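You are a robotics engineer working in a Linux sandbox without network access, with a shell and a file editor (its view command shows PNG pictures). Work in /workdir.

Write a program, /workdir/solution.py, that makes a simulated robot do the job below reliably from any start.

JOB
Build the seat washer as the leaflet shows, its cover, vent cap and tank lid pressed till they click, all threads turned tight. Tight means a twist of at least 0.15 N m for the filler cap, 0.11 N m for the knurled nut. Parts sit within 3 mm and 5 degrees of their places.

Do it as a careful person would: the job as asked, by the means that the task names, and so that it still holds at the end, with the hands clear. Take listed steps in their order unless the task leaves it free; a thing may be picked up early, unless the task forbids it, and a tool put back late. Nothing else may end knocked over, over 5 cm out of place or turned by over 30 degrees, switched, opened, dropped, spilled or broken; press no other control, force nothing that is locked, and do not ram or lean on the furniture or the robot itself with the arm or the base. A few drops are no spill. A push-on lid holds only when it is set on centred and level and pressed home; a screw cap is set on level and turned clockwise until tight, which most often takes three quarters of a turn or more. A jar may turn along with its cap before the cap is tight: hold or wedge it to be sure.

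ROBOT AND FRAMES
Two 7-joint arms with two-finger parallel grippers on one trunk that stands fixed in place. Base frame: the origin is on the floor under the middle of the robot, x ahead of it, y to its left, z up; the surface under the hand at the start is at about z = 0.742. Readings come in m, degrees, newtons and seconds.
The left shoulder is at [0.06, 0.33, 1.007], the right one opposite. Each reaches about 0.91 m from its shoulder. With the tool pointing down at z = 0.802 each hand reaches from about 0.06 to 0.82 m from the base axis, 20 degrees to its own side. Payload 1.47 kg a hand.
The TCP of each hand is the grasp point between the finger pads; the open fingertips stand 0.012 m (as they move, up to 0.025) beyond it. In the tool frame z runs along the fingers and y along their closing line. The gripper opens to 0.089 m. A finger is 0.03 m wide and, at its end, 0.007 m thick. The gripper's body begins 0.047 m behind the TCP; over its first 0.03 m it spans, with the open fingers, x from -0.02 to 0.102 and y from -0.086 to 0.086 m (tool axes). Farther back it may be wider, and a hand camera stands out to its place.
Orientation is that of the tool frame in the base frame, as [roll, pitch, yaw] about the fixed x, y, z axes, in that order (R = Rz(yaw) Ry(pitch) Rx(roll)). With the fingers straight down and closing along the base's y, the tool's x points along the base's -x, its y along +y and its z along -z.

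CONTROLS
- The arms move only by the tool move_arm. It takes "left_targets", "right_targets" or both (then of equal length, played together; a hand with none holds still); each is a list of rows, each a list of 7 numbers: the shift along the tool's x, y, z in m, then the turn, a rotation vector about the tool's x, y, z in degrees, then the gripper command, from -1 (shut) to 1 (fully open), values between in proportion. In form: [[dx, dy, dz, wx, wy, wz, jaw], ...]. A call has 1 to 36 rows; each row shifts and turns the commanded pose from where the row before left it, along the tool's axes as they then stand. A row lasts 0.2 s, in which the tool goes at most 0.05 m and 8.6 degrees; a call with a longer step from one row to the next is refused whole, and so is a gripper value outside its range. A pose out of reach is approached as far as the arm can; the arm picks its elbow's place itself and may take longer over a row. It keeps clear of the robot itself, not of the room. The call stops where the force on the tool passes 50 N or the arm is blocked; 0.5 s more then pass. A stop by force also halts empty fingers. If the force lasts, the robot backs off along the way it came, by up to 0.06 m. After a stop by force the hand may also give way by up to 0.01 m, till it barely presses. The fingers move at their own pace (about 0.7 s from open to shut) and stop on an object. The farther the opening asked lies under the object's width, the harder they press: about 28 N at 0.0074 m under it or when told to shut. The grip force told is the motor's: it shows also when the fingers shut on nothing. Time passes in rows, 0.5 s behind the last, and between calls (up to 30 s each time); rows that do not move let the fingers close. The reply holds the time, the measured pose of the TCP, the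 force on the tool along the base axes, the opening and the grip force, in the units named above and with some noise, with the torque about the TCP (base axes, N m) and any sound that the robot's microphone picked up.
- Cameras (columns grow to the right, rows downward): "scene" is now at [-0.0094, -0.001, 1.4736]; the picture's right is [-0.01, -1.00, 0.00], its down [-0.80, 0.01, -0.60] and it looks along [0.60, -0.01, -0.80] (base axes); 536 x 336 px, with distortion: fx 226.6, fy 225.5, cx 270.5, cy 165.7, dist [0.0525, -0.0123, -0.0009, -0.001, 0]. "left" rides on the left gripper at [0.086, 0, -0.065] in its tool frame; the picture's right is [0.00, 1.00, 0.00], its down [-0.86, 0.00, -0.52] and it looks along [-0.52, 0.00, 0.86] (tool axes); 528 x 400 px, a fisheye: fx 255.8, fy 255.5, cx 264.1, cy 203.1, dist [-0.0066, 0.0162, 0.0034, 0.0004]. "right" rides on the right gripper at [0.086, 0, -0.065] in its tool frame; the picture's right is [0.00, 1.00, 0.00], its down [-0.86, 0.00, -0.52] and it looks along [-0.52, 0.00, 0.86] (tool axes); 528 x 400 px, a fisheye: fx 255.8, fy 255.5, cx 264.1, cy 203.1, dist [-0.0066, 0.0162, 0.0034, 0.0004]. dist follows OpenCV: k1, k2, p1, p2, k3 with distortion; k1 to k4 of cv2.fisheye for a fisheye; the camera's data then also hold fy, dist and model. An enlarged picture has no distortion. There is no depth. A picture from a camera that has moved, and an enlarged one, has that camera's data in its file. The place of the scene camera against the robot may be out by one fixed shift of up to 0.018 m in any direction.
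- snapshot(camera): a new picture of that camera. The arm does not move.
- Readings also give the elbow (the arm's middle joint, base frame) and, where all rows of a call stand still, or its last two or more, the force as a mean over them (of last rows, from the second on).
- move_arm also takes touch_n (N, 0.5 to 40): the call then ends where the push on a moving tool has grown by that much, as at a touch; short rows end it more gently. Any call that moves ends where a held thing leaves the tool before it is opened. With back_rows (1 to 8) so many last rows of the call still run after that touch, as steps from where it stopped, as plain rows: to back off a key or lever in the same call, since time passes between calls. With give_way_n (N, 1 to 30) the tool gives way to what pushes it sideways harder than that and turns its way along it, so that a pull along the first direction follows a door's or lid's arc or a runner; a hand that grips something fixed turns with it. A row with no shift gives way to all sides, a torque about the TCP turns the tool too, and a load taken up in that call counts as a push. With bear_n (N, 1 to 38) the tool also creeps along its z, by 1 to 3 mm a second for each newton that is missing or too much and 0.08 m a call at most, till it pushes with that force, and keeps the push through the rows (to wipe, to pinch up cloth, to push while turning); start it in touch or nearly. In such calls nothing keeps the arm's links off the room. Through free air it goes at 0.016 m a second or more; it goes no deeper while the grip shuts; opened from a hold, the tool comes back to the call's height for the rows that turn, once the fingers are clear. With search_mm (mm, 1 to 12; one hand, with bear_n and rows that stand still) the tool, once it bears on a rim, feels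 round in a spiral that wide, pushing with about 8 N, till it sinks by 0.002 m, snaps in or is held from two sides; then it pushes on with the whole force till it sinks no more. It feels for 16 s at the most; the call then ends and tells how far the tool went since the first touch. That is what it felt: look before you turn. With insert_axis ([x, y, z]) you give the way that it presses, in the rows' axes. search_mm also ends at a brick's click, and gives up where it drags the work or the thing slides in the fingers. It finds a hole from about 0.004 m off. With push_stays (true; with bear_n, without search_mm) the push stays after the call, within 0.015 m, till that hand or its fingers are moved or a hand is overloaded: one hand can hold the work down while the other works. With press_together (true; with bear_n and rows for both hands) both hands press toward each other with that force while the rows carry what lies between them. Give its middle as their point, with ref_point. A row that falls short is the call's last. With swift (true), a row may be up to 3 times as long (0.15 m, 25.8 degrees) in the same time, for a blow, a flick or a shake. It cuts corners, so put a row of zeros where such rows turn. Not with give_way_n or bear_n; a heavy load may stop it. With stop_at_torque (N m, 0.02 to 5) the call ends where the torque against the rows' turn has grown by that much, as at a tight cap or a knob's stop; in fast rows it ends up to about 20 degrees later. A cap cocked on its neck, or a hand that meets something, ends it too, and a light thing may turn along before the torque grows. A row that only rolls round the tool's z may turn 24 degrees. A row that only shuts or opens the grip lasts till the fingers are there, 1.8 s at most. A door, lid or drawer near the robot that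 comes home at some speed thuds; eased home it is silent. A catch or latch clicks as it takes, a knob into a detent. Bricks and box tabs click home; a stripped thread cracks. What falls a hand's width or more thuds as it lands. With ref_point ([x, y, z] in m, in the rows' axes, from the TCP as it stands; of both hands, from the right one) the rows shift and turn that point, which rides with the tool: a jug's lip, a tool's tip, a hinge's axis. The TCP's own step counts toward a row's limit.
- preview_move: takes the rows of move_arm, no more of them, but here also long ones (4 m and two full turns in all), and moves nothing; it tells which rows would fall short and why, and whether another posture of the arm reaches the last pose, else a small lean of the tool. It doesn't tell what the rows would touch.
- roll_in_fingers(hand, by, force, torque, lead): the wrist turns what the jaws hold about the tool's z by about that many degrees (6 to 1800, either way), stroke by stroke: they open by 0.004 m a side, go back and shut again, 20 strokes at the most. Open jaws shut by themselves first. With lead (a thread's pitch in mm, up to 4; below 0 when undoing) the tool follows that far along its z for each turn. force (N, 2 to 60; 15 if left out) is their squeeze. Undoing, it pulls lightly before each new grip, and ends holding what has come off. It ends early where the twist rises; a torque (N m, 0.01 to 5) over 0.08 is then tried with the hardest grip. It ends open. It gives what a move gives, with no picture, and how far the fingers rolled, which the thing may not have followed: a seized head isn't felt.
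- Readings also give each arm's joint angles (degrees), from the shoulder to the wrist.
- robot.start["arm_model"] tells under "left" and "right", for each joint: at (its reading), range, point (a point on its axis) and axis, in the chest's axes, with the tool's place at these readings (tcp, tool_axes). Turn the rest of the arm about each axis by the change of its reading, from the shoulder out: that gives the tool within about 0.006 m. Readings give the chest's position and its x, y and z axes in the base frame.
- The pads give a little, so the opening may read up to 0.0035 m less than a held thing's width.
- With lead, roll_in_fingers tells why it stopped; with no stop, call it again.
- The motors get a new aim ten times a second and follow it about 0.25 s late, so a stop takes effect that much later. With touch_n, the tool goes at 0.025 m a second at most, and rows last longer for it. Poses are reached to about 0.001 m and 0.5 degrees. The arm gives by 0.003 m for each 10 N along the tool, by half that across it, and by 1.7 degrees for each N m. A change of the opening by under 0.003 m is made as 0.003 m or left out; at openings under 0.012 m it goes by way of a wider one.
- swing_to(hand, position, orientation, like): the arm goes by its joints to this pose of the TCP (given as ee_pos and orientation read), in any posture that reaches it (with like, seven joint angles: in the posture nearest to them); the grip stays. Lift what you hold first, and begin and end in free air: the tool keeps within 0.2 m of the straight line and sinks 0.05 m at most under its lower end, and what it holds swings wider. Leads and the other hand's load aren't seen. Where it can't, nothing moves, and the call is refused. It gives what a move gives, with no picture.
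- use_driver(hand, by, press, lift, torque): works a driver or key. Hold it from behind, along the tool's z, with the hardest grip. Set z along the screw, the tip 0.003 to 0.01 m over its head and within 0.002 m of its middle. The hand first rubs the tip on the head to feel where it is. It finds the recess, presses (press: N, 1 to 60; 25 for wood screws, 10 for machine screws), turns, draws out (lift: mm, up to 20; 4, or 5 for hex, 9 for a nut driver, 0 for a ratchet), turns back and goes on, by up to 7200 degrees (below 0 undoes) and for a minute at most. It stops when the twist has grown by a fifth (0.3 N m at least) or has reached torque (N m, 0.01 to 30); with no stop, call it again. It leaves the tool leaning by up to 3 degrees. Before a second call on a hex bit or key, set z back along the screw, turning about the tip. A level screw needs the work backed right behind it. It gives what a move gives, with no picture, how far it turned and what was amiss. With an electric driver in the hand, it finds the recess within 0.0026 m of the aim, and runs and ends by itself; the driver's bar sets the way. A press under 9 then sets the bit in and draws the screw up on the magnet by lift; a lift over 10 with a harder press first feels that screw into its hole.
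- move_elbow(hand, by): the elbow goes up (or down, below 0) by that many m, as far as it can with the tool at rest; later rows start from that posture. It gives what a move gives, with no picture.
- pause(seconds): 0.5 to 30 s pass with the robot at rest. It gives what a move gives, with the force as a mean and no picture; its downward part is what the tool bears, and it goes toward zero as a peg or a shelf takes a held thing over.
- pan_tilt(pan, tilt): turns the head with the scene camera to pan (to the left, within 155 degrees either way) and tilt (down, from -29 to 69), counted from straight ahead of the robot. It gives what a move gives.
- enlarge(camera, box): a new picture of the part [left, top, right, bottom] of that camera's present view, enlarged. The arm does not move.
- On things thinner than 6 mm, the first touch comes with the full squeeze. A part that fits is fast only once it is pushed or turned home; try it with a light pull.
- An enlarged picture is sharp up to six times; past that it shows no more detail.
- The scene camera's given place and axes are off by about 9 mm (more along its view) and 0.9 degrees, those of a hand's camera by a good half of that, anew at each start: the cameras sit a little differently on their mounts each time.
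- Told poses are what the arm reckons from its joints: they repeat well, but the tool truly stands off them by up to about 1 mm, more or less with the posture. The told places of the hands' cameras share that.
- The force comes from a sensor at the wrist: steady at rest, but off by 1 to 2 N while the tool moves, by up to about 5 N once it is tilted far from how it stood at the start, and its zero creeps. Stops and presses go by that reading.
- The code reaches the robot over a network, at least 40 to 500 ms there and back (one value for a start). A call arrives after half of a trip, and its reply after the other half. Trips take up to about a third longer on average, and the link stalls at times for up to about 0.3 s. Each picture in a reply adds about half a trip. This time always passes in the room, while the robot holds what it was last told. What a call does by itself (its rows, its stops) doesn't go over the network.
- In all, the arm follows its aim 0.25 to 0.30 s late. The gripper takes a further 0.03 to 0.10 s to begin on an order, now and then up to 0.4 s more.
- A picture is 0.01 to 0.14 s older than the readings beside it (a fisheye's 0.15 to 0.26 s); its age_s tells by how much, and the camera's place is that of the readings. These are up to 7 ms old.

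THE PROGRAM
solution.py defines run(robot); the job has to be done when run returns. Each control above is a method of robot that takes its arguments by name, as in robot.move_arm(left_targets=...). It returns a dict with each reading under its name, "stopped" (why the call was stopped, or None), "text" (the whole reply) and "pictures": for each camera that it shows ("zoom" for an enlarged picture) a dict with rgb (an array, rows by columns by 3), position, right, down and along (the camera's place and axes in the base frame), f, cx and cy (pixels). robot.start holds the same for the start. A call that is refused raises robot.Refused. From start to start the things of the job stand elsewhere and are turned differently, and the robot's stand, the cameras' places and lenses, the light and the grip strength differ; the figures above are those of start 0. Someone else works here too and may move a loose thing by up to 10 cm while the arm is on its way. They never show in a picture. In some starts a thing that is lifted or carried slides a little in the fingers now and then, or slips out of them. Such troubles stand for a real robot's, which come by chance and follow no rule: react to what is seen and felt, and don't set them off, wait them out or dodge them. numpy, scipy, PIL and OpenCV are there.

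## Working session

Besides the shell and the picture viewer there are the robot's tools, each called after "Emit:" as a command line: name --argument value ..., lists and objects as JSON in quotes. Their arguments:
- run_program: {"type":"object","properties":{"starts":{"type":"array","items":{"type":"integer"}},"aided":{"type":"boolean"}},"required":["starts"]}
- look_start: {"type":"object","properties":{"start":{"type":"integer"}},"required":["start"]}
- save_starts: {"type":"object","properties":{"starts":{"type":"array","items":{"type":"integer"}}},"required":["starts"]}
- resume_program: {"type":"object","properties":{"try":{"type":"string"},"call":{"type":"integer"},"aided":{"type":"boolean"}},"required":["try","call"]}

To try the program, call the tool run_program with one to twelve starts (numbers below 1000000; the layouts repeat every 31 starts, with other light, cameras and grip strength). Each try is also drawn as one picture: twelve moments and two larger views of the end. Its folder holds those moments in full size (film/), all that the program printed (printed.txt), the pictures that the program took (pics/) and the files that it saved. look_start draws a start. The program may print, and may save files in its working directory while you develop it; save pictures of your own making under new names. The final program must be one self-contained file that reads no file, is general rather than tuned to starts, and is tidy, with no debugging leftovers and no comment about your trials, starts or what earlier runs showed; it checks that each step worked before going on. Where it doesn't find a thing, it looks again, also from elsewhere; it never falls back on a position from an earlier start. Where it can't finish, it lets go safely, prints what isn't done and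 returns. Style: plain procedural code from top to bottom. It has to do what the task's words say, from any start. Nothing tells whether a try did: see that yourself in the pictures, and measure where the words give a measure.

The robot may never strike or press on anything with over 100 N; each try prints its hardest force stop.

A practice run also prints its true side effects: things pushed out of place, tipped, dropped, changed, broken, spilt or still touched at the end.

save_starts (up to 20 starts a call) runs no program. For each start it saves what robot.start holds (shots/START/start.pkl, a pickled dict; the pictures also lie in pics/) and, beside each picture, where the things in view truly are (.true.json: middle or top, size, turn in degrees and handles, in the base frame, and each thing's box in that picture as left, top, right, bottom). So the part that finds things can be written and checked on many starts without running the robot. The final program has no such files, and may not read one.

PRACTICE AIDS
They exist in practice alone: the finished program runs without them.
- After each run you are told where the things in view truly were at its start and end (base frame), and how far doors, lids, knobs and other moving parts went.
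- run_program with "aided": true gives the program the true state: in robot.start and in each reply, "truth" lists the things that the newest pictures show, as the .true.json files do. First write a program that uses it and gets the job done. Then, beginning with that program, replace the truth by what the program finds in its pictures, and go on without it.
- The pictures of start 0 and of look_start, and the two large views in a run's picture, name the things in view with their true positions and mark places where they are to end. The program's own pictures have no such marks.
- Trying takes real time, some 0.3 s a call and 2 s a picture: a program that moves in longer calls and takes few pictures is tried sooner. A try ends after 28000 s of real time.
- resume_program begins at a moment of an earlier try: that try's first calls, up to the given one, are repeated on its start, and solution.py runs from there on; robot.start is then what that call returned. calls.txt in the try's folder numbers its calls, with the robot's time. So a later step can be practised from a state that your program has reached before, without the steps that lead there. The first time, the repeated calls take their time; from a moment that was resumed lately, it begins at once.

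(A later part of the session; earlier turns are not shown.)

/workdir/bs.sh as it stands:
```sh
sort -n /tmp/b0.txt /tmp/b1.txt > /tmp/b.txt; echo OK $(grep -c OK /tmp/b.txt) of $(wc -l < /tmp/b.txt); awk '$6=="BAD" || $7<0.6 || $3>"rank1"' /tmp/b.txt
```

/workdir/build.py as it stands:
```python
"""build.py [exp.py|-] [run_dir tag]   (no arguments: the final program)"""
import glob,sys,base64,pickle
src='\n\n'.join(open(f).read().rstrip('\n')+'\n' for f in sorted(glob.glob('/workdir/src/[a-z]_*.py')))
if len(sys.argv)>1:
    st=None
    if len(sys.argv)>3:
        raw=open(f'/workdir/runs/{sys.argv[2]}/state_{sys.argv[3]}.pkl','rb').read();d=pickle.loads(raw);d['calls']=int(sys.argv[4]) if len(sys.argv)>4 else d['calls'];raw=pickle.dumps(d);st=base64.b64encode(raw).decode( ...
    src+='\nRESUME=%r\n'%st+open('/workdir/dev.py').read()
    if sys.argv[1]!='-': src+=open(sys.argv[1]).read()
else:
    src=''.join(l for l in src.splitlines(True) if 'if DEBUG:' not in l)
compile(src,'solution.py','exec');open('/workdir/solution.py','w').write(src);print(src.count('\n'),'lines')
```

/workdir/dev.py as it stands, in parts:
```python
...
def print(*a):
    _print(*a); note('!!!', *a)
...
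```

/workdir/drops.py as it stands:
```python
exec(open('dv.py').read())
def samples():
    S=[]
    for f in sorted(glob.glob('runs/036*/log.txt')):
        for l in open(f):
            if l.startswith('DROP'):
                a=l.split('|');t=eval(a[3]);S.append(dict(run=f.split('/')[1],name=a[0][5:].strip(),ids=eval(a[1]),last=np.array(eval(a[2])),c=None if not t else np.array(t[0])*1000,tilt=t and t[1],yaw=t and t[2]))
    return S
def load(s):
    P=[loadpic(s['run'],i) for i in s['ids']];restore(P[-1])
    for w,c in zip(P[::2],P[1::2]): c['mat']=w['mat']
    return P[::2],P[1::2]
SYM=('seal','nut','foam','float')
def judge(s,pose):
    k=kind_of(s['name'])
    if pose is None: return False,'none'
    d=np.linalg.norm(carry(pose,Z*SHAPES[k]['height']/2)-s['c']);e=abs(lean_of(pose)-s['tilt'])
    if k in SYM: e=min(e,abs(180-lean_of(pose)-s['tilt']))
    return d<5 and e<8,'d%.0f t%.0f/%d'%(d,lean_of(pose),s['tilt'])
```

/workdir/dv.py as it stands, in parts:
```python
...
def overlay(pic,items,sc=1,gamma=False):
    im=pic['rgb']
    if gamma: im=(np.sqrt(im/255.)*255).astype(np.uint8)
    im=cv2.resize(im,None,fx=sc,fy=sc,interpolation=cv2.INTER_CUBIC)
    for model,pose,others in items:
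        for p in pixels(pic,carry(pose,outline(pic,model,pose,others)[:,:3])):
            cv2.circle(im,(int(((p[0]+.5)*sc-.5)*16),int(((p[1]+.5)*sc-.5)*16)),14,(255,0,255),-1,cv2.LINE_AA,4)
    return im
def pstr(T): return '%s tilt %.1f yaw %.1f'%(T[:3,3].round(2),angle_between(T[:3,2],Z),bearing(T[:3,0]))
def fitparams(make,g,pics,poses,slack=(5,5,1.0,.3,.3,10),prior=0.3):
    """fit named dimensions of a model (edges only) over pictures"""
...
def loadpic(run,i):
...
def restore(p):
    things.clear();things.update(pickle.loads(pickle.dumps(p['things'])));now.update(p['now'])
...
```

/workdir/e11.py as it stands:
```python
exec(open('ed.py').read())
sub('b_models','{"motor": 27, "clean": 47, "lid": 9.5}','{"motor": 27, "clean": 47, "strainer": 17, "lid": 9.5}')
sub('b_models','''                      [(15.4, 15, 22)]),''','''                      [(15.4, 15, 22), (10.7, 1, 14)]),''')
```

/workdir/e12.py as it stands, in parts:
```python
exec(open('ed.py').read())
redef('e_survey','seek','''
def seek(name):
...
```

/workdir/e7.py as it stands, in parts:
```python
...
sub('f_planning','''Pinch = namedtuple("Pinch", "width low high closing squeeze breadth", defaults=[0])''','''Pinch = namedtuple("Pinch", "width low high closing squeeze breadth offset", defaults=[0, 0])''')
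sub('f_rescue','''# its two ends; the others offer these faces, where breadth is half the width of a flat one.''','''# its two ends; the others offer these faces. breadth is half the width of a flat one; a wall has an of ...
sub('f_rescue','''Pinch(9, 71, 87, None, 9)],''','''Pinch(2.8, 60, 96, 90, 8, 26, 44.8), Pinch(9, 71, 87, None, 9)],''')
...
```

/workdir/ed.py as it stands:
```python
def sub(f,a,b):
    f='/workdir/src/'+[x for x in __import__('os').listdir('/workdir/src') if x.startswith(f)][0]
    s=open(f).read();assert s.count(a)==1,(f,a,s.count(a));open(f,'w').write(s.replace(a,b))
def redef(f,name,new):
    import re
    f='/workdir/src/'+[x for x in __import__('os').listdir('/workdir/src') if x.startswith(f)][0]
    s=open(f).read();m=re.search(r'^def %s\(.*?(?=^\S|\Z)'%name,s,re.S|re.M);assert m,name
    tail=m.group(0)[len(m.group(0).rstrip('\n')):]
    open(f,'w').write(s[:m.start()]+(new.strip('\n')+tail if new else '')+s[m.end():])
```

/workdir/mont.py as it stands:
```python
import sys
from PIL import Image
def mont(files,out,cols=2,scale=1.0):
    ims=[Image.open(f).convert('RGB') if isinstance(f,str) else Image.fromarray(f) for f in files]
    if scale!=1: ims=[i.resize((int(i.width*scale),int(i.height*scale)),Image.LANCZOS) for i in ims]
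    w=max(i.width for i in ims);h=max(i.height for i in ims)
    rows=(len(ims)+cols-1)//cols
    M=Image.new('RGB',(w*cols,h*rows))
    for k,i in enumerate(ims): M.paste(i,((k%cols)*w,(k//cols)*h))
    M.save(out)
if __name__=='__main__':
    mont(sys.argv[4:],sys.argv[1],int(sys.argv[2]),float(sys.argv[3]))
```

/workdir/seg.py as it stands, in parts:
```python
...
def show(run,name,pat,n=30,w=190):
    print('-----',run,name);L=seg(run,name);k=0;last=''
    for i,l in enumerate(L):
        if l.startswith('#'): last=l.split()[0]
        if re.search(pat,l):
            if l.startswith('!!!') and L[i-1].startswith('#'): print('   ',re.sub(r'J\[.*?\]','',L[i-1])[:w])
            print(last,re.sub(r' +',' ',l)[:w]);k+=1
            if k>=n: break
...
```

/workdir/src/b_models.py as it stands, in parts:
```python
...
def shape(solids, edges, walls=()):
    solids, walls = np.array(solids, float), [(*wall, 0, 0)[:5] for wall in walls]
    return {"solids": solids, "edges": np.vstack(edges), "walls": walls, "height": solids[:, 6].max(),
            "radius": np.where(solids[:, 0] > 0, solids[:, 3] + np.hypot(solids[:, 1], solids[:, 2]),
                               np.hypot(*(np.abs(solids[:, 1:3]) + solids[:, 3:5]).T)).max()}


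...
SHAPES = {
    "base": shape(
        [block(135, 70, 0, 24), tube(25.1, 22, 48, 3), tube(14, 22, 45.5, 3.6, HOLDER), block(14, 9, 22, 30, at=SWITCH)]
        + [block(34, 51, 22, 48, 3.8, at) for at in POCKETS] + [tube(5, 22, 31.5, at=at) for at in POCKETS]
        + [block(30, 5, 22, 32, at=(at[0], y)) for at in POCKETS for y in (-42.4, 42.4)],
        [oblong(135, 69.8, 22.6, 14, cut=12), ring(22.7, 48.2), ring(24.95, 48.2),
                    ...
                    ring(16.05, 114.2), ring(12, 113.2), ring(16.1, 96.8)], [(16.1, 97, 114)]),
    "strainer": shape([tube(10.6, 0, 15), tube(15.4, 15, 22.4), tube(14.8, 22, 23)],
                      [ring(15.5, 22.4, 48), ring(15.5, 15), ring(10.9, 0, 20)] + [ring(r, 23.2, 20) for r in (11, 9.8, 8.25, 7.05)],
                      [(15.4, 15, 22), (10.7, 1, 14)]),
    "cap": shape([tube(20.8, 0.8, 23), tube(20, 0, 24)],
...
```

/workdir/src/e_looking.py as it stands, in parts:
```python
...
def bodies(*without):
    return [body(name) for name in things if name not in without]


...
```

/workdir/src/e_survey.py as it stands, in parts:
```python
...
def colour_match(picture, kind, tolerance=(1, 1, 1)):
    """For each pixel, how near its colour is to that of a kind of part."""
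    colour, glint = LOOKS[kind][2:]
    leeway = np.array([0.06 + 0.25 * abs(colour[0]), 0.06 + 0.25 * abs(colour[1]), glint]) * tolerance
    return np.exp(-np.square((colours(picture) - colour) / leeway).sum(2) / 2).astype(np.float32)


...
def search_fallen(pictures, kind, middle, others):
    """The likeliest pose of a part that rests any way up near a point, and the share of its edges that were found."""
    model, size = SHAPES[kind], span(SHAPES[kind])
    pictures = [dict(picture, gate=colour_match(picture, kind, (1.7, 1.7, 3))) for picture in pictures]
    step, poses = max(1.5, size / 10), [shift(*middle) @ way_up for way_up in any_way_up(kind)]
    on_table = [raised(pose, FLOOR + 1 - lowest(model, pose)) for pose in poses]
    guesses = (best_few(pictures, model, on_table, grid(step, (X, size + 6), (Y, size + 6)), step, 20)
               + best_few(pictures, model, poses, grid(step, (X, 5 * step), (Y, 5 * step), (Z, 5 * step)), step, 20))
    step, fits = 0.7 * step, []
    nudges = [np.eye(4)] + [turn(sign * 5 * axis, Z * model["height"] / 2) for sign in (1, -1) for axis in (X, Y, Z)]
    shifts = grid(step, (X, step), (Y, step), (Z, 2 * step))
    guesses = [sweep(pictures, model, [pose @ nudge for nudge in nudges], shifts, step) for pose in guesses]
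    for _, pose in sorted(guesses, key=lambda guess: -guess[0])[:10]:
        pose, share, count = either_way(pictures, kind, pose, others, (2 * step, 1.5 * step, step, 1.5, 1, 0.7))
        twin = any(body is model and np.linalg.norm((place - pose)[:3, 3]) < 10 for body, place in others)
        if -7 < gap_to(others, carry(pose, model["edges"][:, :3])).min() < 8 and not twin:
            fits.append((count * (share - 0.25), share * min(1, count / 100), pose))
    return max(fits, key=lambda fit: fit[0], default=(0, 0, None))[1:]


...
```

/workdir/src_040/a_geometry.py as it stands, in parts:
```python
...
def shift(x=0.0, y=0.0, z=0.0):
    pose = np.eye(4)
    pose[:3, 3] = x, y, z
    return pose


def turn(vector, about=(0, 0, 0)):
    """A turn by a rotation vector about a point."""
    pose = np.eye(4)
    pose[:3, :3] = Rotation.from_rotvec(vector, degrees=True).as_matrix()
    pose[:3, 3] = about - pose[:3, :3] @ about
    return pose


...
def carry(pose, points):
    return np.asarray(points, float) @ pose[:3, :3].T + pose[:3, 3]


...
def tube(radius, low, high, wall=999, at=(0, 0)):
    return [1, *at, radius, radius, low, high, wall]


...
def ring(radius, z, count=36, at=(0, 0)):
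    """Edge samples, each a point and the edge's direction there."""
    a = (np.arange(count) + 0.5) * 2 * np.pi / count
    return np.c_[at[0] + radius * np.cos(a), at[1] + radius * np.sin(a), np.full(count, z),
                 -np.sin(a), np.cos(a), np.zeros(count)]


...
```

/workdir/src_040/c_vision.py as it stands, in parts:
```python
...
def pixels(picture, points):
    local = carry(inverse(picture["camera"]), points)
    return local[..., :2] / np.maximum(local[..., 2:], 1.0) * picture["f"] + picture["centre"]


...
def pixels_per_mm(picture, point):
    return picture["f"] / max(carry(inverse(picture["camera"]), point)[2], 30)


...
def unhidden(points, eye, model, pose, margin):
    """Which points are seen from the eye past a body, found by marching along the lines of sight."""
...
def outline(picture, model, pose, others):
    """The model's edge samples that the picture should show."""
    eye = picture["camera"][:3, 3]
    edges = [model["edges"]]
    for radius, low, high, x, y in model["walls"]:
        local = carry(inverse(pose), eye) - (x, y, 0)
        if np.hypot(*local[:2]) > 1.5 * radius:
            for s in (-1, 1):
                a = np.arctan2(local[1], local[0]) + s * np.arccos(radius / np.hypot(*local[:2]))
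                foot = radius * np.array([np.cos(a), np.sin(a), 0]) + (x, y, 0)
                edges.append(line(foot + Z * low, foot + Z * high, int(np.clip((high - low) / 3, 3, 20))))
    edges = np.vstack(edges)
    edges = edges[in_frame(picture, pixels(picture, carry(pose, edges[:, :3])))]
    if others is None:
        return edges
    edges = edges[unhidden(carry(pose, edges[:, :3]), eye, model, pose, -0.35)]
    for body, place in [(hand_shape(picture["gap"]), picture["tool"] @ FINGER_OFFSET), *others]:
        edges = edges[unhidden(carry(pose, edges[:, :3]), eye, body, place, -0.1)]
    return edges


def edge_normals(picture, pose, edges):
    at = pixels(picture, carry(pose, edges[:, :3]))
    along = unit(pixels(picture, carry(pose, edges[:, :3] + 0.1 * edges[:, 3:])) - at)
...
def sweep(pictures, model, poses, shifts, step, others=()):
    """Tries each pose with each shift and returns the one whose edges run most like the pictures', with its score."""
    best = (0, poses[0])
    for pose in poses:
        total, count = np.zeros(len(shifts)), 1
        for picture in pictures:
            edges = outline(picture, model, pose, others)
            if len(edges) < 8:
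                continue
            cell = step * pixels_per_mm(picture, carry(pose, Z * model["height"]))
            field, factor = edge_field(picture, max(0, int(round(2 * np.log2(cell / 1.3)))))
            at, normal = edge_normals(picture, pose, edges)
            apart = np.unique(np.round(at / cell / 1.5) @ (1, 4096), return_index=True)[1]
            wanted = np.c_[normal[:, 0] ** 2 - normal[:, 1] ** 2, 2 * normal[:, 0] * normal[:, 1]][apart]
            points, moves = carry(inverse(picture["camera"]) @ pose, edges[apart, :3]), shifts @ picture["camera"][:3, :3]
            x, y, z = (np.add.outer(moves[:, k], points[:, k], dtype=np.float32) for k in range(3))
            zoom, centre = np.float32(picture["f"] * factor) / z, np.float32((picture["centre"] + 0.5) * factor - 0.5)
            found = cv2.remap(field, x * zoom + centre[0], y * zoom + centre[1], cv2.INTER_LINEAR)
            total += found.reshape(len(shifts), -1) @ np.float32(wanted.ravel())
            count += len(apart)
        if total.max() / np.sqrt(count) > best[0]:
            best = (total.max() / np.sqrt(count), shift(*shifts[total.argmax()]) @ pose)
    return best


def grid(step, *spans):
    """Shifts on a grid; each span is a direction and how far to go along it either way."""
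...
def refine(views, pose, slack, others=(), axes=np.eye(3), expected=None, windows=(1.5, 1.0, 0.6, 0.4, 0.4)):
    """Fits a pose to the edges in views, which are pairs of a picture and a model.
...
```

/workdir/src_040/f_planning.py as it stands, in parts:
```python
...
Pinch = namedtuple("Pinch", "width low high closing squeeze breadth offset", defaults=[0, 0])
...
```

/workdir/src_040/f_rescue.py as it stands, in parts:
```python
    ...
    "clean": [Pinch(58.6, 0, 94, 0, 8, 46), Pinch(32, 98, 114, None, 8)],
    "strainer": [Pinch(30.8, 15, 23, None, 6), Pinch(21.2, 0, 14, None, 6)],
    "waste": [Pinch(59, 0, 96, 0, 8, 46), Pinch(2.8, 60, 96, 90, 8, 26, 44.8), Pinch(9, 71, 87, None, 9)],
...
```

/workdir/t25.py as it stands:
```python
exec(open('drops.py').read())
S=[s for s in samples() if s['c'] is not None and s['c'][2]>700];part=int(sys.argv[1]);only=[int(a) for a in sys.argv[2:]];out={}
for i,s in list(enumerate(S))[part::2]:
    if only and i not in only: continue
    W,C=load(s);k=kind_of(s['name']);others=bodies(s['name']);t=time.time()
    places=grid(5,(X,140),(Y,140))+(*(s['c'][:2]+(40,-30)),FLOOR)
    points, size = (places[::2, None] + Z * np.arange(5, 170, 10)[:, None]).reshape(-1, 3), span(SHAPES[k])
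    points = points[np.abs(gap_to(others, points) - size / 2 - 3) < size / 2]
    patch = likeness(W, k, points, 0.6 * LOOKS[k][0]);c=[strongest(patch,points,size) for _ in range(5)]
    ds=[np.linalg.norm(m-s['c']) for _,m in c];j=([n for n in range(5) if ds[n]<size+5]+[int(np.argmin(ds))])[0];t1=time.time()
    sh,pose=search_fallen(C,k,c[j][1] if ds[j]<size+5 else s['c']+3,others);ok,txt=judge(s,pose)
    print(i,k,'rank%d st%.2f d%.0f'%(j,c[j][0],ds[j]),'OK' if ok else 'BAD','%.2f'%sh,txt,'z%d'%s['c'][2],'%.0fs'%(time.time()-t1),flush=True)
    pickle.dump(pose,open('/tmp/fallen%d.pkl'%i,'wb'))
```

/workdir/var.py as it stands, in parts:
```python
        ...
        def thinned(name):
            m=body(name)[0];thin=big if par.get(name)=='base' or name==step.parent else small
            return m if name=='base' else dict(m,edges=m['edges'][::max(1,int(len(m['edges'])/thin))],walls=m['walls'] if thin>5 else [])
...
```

View /workdir/v.png

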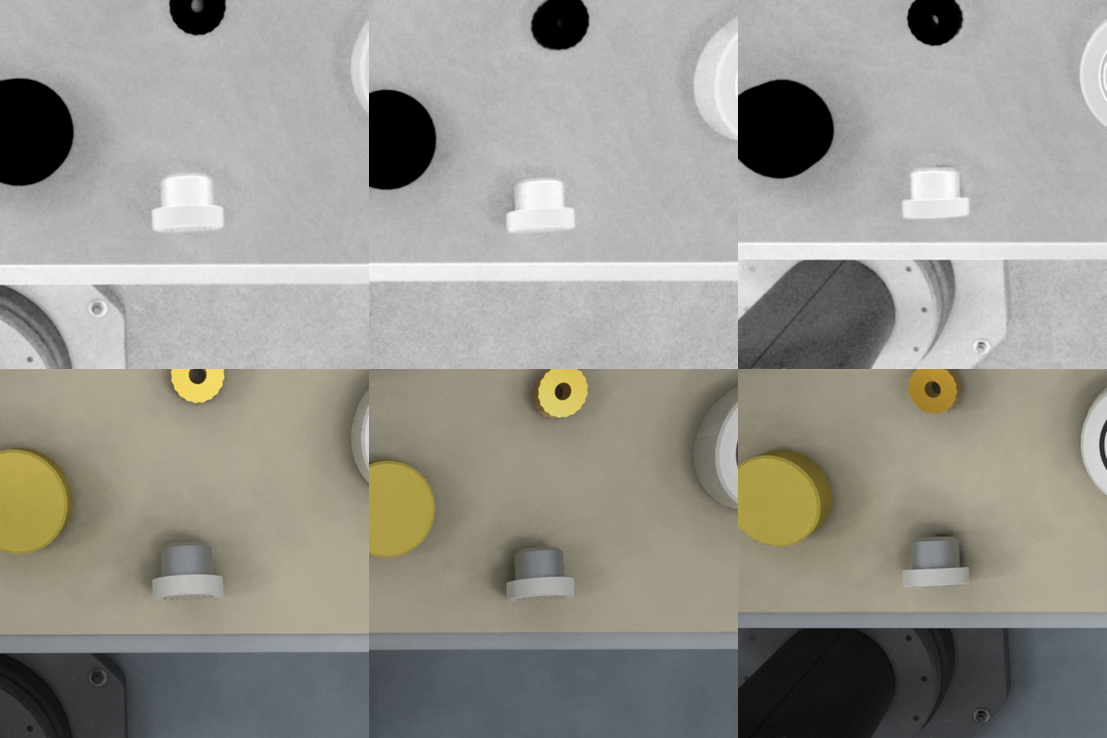

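```bash
cd /workdir; export OMP_NUM_THREADS=1; cat > t57.py <<'EOF'
exec(open('dv.py').read())
_outline=outline
def outline(picture, model, pose, others):
    edges=_outline(picture, model, pose, others)
    if 'gate' not in picture or not len(edges): return edges
    cell=CELL*pixels_per_mm(picture,pose[:3,3])
    return edges[np.unique(np.round(pixels(picture,carry(pose,edges[:,:3]))/cell)@(1,4096),return_index=True)[1]]
run='040_start8'
for ids in ((220,223,226),):
  P=[loadpic(run,i) for i in ids];restore(P[0])
  c=np.array([383,-318,752.])
  for CELL in (0.01,1.5,2.5):
    for d in ((0,0,0),(-17,0,8),(-35,22,0)):
        sh,pose=search_fallen(P,'strainer',c+d,bodies('strainer'));print(CELL,sh,pstr(pose) if pose is not None else None)
EOF
python3 t57.py
```

```text
0.01 0.59375 [ 392.74 -316.77  754.3 ] tilt 76.9 yaw -171.5
0.01 0.6211699164345403 [ 355.61 -319.09  765.54] tilt 109.5 yaw -179.7
0.01 0.6239554317548747 [ 355.61 -319.09  765.56] tilt 109.5 yaw 180.0
1.5 0.46153846153846156 [ 392.3  -317.05  754.03] tilt 74.9 yaw -172.2
1.5 0.569620253164557 [ 391.04 -317.64  751.16] tilt 71.7 yaw -173.1
1.5 0.3665158371040724 [ 365.83 -313.54  750.4 ] tilt 61.2 yaw -27.4
2.5 0.5730337078651685 [ 389.98 -318.28  747.96] tilt 71.0 yaw -168.1
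2.5 0.4121212121212121 [ 376.16 -315.94  744.48] tilt 29.2 yaw 5.6
2.5 0.359375 [ 365.84 -315.35  749.27] tilt 61.6 yaw -17.4
```

```bash
cd /workdir; export OMP_NUM_THREADS=1; cp /tmp/b.txt /tmp/b_old.txt; echo OK $(grep -c OK /tmp/b.txt) of $(wc -l < /tmp/b.txt); cat > e13.py <<'EOF'
exec(open('ed.py').read())
sub('c_vision','''def outline(picture, model, pose, others):
    """The model's edge samples that the picture should show."""''','''def thinned(at, cell):
    """The indices of pixels that leave one in each cell of a grid."""
    return np.unique(np.round(at / cell) @ (1, 4096), return_index=True)[1]


def outline(picture, model, pose, others):
    """The model's edge samples that the picture should show; if it gives a spacing, no closer together than that."""''')
sub('c_vision','''        edges = edges[unhidden(carry(pose, edges[:, :3]), eye, body, place, -0.1)]
    return edges
''','''        edges = edges[unhidden(carry(pose, edges[:, :3]), eye, body, place, -0.1)]
    if "spacing" in picture:
        cell = picture["spacing"] * pixels_per_mm(picture, pose[:3, 3])
        return edges[thinned(pixels(picture, carry(pose, edges[:, :3])), cell)]
    return edges
''')
sub('c_vision','apart = np.unique(np.round(at / cell / 1.5) @ (1, 4096), return_index=True)[1]','apart = thinned(at, 1.5 * cell)')
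sub('e_survey','gate=colour_match(picture, kind, (1.7, 1.7, 3)))','gate=colour_match(picture, kind, (1.7, 1.7, 3)), spacing=1.5)')
EOF
python3 e13.py; (python3 t25.py 0 > /tmp/b0.txt 2>&1 &  python3 t25.py 1 > /tmp/b1.txt 2>&1; wait); bash bs.sh; echo; awk '$6=="BAD" || $7<0.6' /tmp/b_old.txt
```

```text
OK 82 of 85
Still running in the background as job /tmp/bash_jobs.1000/e3fb749ec2b5 (pid 13229).
```

```bash
cat /tmp/bash_jobs.1000/e3fb749ec2b5/stdout; paste -d' ' <(awk '{print $1,$2,$6,$7}' /tmp/b_old.txt) <(awk '{print $6,$7}' /tmp/b.txt) | awk '{d+=$6-$4} END{print d/NR}'; grep strainer /tmp/b.txt
```

```text
OK 82 of 85
OK 81 of 85
9 boot rank0 st0.36 d11 OK 0.57 d2 t63/65 z792 10s
10 cap rank2 st0.25 d12 OK 0.72 d2 t179/180 z752 12s
13 strainer rank2 st0.49 d56 OK 0.79 d4 t73/72 z756 10s
15 nozzle rank2 st0.67 d22 OK 0.70 d2 t75/75 z763 35s
20 cap rank2 st0.20 d17 OK 0.63 d2 t179/180 z754 16s
30 cap rank0 st0.69 d15 OK 0.47 d3 t89/90 z763 14s
32 lid rank2 st0.16 d14 OK 0.59 d2 t47/47 z805 34s
38 motor rank2 st0.45 d7 OK 0.84 d0 t0/0 z782 19s
46 clean rank0 st0.73 d18 BAD 0.72 d5 t92/90 z788 50s
51 strainer rank0 st0.54 d11 BAD 0.48 d9 t176/180 z753 15s
53 impeller rank0 st0.58 d9 OK 0.55 d1 t1/0 z748 12s
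68 motor rank4 st0.44 d28 OK 0.66 d2 t0/0 z782 19s
70 impeller rank1 st0.21 d26 OK 0.53 d2 t91/90 z766 12s
72 clean rank0 st0.69 d2 BAD 0.47 d18 t91/90 z819 52s
73 boot rank0 st0.31 d12 OK 0.59 d2 t88/91 z763 14s
75 strainer rank1 st0.66 d2 BAD 0.50 d2 t171/180 z753 14s

9 boot rank0 st0.36 d11 OK 0.55 d2 t66/65 z792 15s
28 waste rank0 st0.43 d74 BAD 0.55 d2 t85/95 z778 52s
30 cap rank0 st0.69 d15 OK 0.51 d3 t90/90 z763 15s
46 clean rank0 st0.73 d18 BAD 0.73 d5 t92/90 z788 58s
53 impeller rank0 st0.58 d9 OK 0.54 d1 t3/0 z748 13s
62 cap rank0 st0.26 d11 OK 0.58 d1 t133/132 z789 16s
63 lid rank0 st0.49 d18 OK 0.59 d2 t25/26 z799 38s
67 waste rank0 st0.46 d53 OK 0.57 d1 t89/90 z771 48s
72 clean rank0 st0.69 d2 BAD 0.44 d18 t91/90 z819 47s
73 boot rank0 st0.31 d12 OK 0.58 d2 t88/91 z763 17s
75 strainer rank1 st0.66 d2 OK 0.55 d3 t179/180 z753 14s
82 cap rank0 st0.73 d11 OK 0.59 d1 t92/90 z763 15s
0.0128235
13 strainer rank2 st0.49 d56 OK 0.79 d4 t73/72 z756 10s
19 strainer rank0 st0.62 d6 OK 0.75 d2 t72/72 z756 15s
51 strainer rank0 st0.54 d11 BAD 0.48 d9 t176/180 z753 15s
75 strainer rank1 st0.66 d2 BAD 0.50 d2 t171/180 z753 14s
79 strainer rank0 st0.62 d7 OK 0.68 d0 t71/72 z756 15s
```

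```bash
cd /workdir; export OMP_NUM_THREADS=1; cat drops.py | head -40; cat > t58.py <<'EOF'
exec(open('drops.py').read())
S=[s for s in samples() if s['c'] is not None and s['c'][2]>700];ims=[]
for i in (51,75):
    s=S[i];W,C=load(s);pose=pickle.load(open('/tmp/fallen%d.pkl'%i,'rb'))
    for p in C:
        at=pixels(p,s['c']).astype(int);im=overlay(p,[(SHAPES['strainer'],pose,[])],3,True);x,y=at*3
        ims.append(im[max(y-220,0):y+220,max(x-220,0):x+220])
mont(ims,'v.png',3,0.9)
EOF
python3 t58.py
```

```text
exec(open('dv.py').read())
def samples():
    S=[]
    for f in sorted(glob.glob('runs/036*/log.txt')):
        for l in open(f):
            if l.startswith('DROP'):
                a=l.split('|');t=eval(a[3]);S.append(dict(run=f.split('/')[1],name=a[0][5:].strip(),ids=eval(a[1]),last=np.array(eval(a[2])),c=None if not t else np.array(t[0])*1000,tilt=t and t[1],yaw=t and t[2]))
    return S
def load(s):
    P=[loadpic(s['run'],i) for i in s['ids']];restore(P[-1])
    for w,c in zip(P[::2],P[1::2]): c['mat']=w['mat']
    return P[::2],P[1::2]
SYM=('seal','nut','foam','float')
def judge(s,pose):
    k=kind_of(s['name'])
    if pose is None: return False,'none'
    d=np.linalg.norm(carry(pose,Z*SHAPES[k]['height']/2)-s['c']);e=abs(lean_of(pose)-s['tilt'])
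    if k in SYM: e=min(e,abs(180-lean_of(pose)-s['tilt']))
    return d<5 and e<8,'d%.0f t%.0f/%d'%(d,lean_of(pose),s['tilt'])
```

View /workdir/v.png

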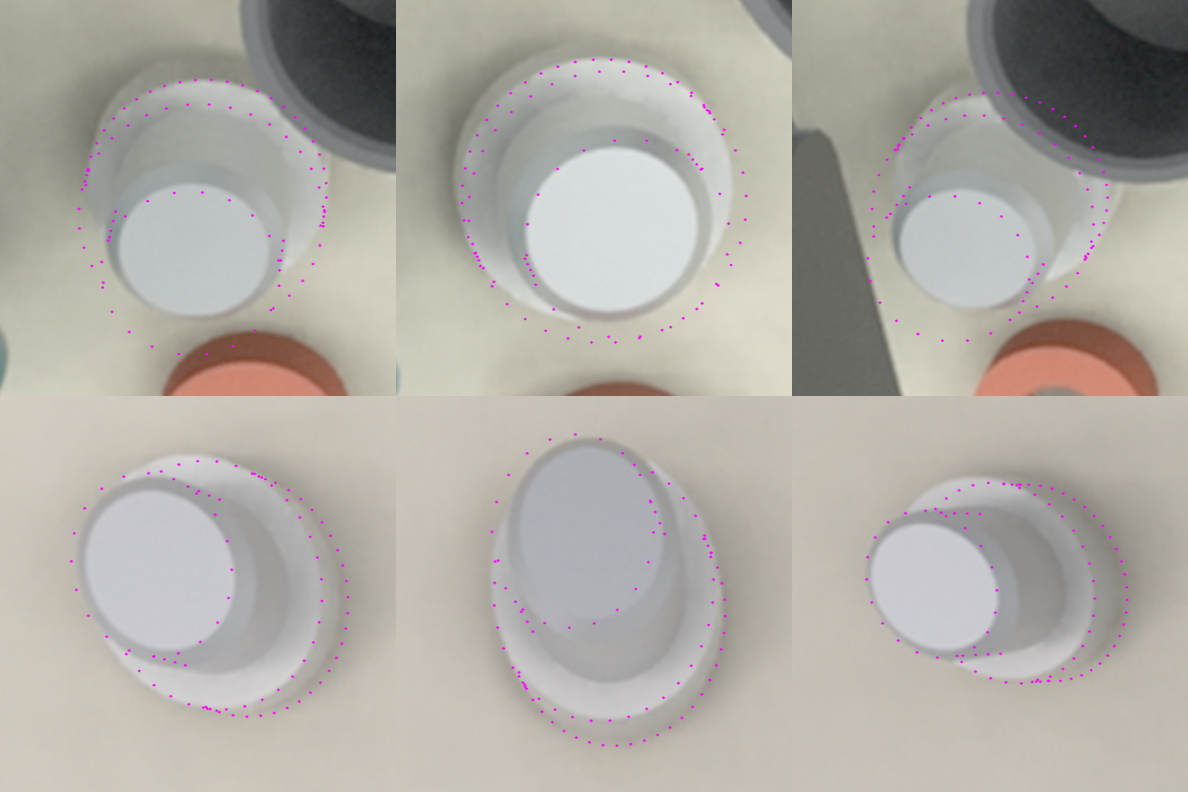

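```bash
cd /workdir; export OMP_NUM_THREADS=1; cat > t58.py <<'EOF'
exec(open('drops.py').read())
S=[s for s in samples() if s['c'] is not None and s['c'][2]>700];pics=[];poses=[]
make=lambda g: shape([tube(g['a']-.3,0,3),tube(10.6, 2, 15), tube(15.4, 15, 22.4), tube(14.8, 22, 23)],[ring(15.5, 22.4, 48), ring(g['h'], g['hz']), ring(g['a'], g['az'], 28),ring(g['b'],g['bz'],28),ring(g['c'],g['hz'],28)],[(15.4, 15, 22), (10.9, 3, 14)])
g=dict(h=15.5,hz=15,a=9.3,az=0,b=11,bz=2,c=11)
for i in (51,75,13,19,79):
    s=S[i];W,C=load(s);pose=pickle.load(open('/tmp/fallen%d.pkl'%i,'rb'))
    if s['tilt']>170: pose=shift(*s['c'][:2],765)@turn(X*180)
    pose,sh,n=refine([(p,make(g)) for p in C],pose,(4,4,1,2,2,2),[],windows=(3,2,1.5,1,.7));print(i,sh,pstr(pose))
    for p in C: pics.append(p);poses.append(pose)
g,poses=fitparams(make,g,pics,poses,slack=(2,2,1,2,2,2));print(g);ims=[]
for p,pose in zip(pics[:12],poses):
        at=pixels(p,carry(pose,Z*12)).astype(int);im=overlay(p,[(make(g),pose,[])],3,True);x,y=at*3
        ims.append(im[max(y-220,0):y+220,max(x-220,0):x+220])
mont(ims,'v.png',4,0.7)
EOF
python3 t58.py
```

```text
51 0.7058823529411765 [529.95 -43.26 764.92] tilt 179.8 yaw -0.0
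75 0.5 [707.83 283.82 766.43] tilt 177.9 yaw -0.0
13 0.576271186440678 [743.59 -58.52 756.12] tilt 75.8 yaw 157.8
19 0.575 [567.03 -38.54 753.94] tilt 75.7 yaw -50.1
79 0.7983651226158038 [568.57 133.54 752.24] tilt 71.6 yaw 120.1
{'h': 15.57, 'hz': 14.33, 'a': 9.31, 'az': -0.38, 'b': 11.25, 'bz': 1.61, 'c': 11.37}
```

View /workdir/v.png

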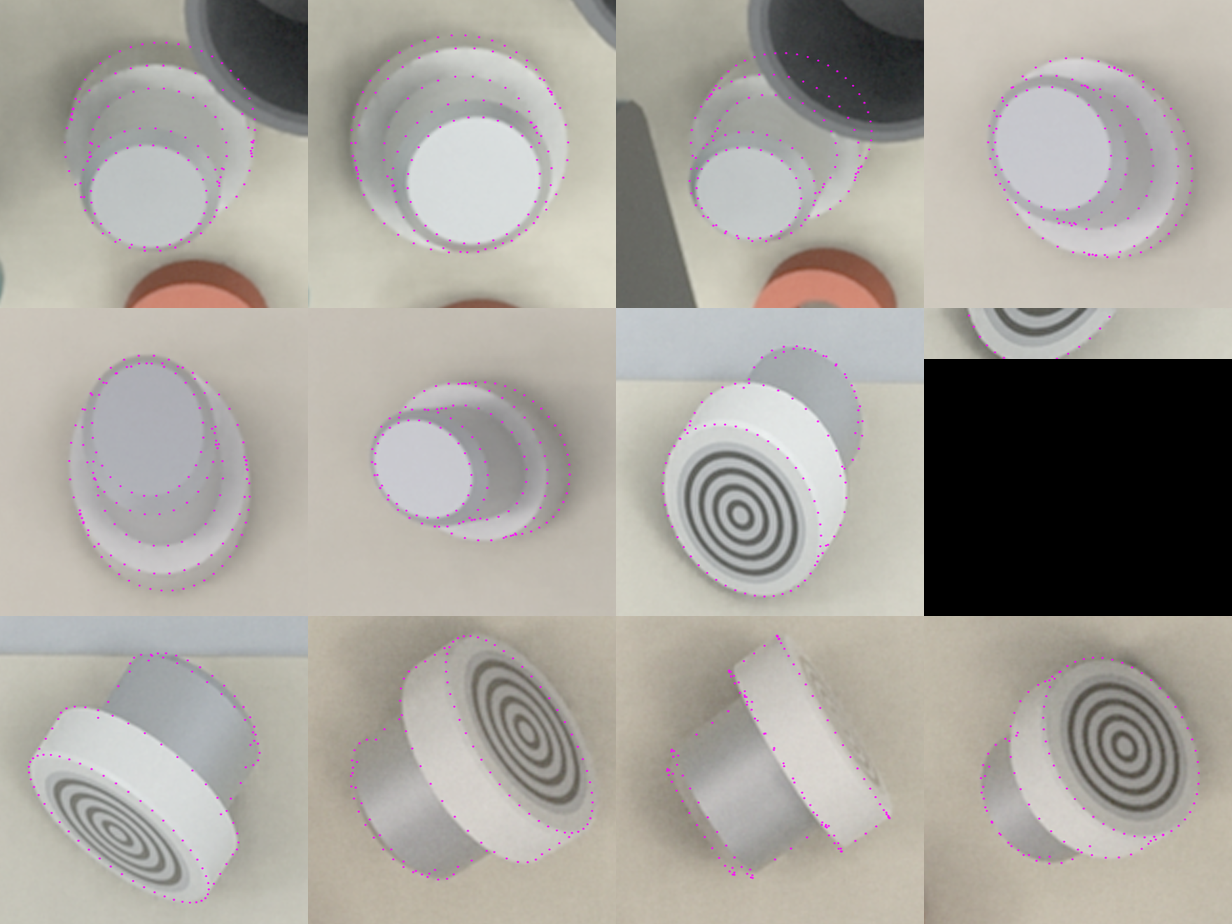

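```bash
cd /workdir; export OMP_NUM_THREADS=1; cat > e14.py <<'EOF'
exec(open('ed.py').read())
sub('b_models','''shape([tube(10.6, 0, 15), tube(15.4, 15, 22.4), tube(14.8, 22, 23)],
                      [ring(15.5, 22.4, 48), ring(15.5, 15), ring(10.9, 0, 20)] + [ring(r, 23.2, 20) for r in (11, 9.8, 8.25, 7.05)],
                      [(15.4, 15, 22), (10.7, 1, 14)]),''','''shape([tube(9.2, 0, 2), tube(11.1, 1.9, 15), tube(15.4, 14.7, 22.4), tube(14.8, 22, 23)],
                      [ring(15.5, 22.4, 48), ring(15.55, 14.6), ring(11.35, 14.6, 24), ring(11.25, 1.8, 24), ring(9.3, -0.1, 24)]
                      + [ring(r, 23.2, 20) for r in (11, 9.8, 8.25, 7.05)], [(15.4, 15, 22), (11.25, 2, 14)]),''')
sub('f_rescue','Pinch(21.2, 0, 14, None, 6)','Pinch(22.5, 1, 14, None, 6)')
EOF
python3 e14.py; cat > t57.py <<'EOF'
exec(open('dv.py').read())
run='040_start8'
P=[loadpic(run,i) for i in (220,223,226)];restore(P[0])
c=np.array([383,-318,752.])
for d in ((0,0,0),(-17,0,8),(-35,22,0)):
    sh,pose=search_fallen(P,'strainer',c+d,bodies('strainer'));print(sh,pstr(pose) if pose is not None else None)
EOF
(python3 t57.py; python3 t8.py 034_start3 034_start4 035_start1 035_start2 2>&1 | tail -4) & python3 t25.py 1 13 19 51 75 79; wait; ls runs | grep -E "^03[45]" | tr '\n' ' '
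```

```text
13 strainer rank2 st0.49 d56 OK 0.83 d4 t73/72 z756 11s
19 strainer rank0 st0.62 d6 OK 0.72 d2 t73/72 z756 17s
51 strainer rank0 st0.54 d11 OK 0.81 d0 t179/180 z753 16s
0.6567656765676567 [ 391.48 -317.58  753.31] tilt 72.2 yaw 173.5
0.5824915824915825 [ 391.34 -317.6   753.11] tilt 72.0 yaw -173.1
0.42765273311897106 [ 389.35 -317.66  753.32] tilt 68.2 yaw -0.1
    P,T=surveypics(s);t0=time.time()
        ~~~~~~~~~~^^^
  File "<string>", line 76, in surveypics
FileNotFoundError: [Errno 2] No such file or directory: '/workdir/runs/034_start3'
75 strainer rank1 st0.66 d2 OK 0.54 d3 t178/180 z753 14s
79 strainer rank0 st0.62 d7 OK 0.77 d0 t72/72 z756 12s
034_start1 034_start2 034_start4 034_start5 034_start6 034_start7 034_start8 034_start9 035_start10 035_start11 035_start12 035_start13 035_start14 035_start31 035_start32 035_start34 035_start36 035_start37 035_start39 035_start40 
```

```bash
cd /workdir; export OMP_NUM_THREADS=1; python3 t8.py 034_start1 034_start4 035_start10 035_start12 038_start41 & python3 t8.py 034_start2 034_start5 035_start11 035_start13 038_start42; wait; python3 build.py; python3 -m pyflakes solution.py 2>/dev/null | head; python3 build.py -; cp -r src src_041
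```

```text
034_start1 24s 18 cap:0.37 
034_start2 30s 18 boot:0.40 motor:0.41 
034_start4 20s 18  
034_start5 22s 18 cap:0.40 
035_start10 22s 18  
035_start11 24s 18  
035_start12 27s 18  
035_start13 26s 18  
038_start41 22s 18  
038_start42 37s 18 base:0.39 cap:0.41 cover:0.37 
2017 lines
2143 lines
```

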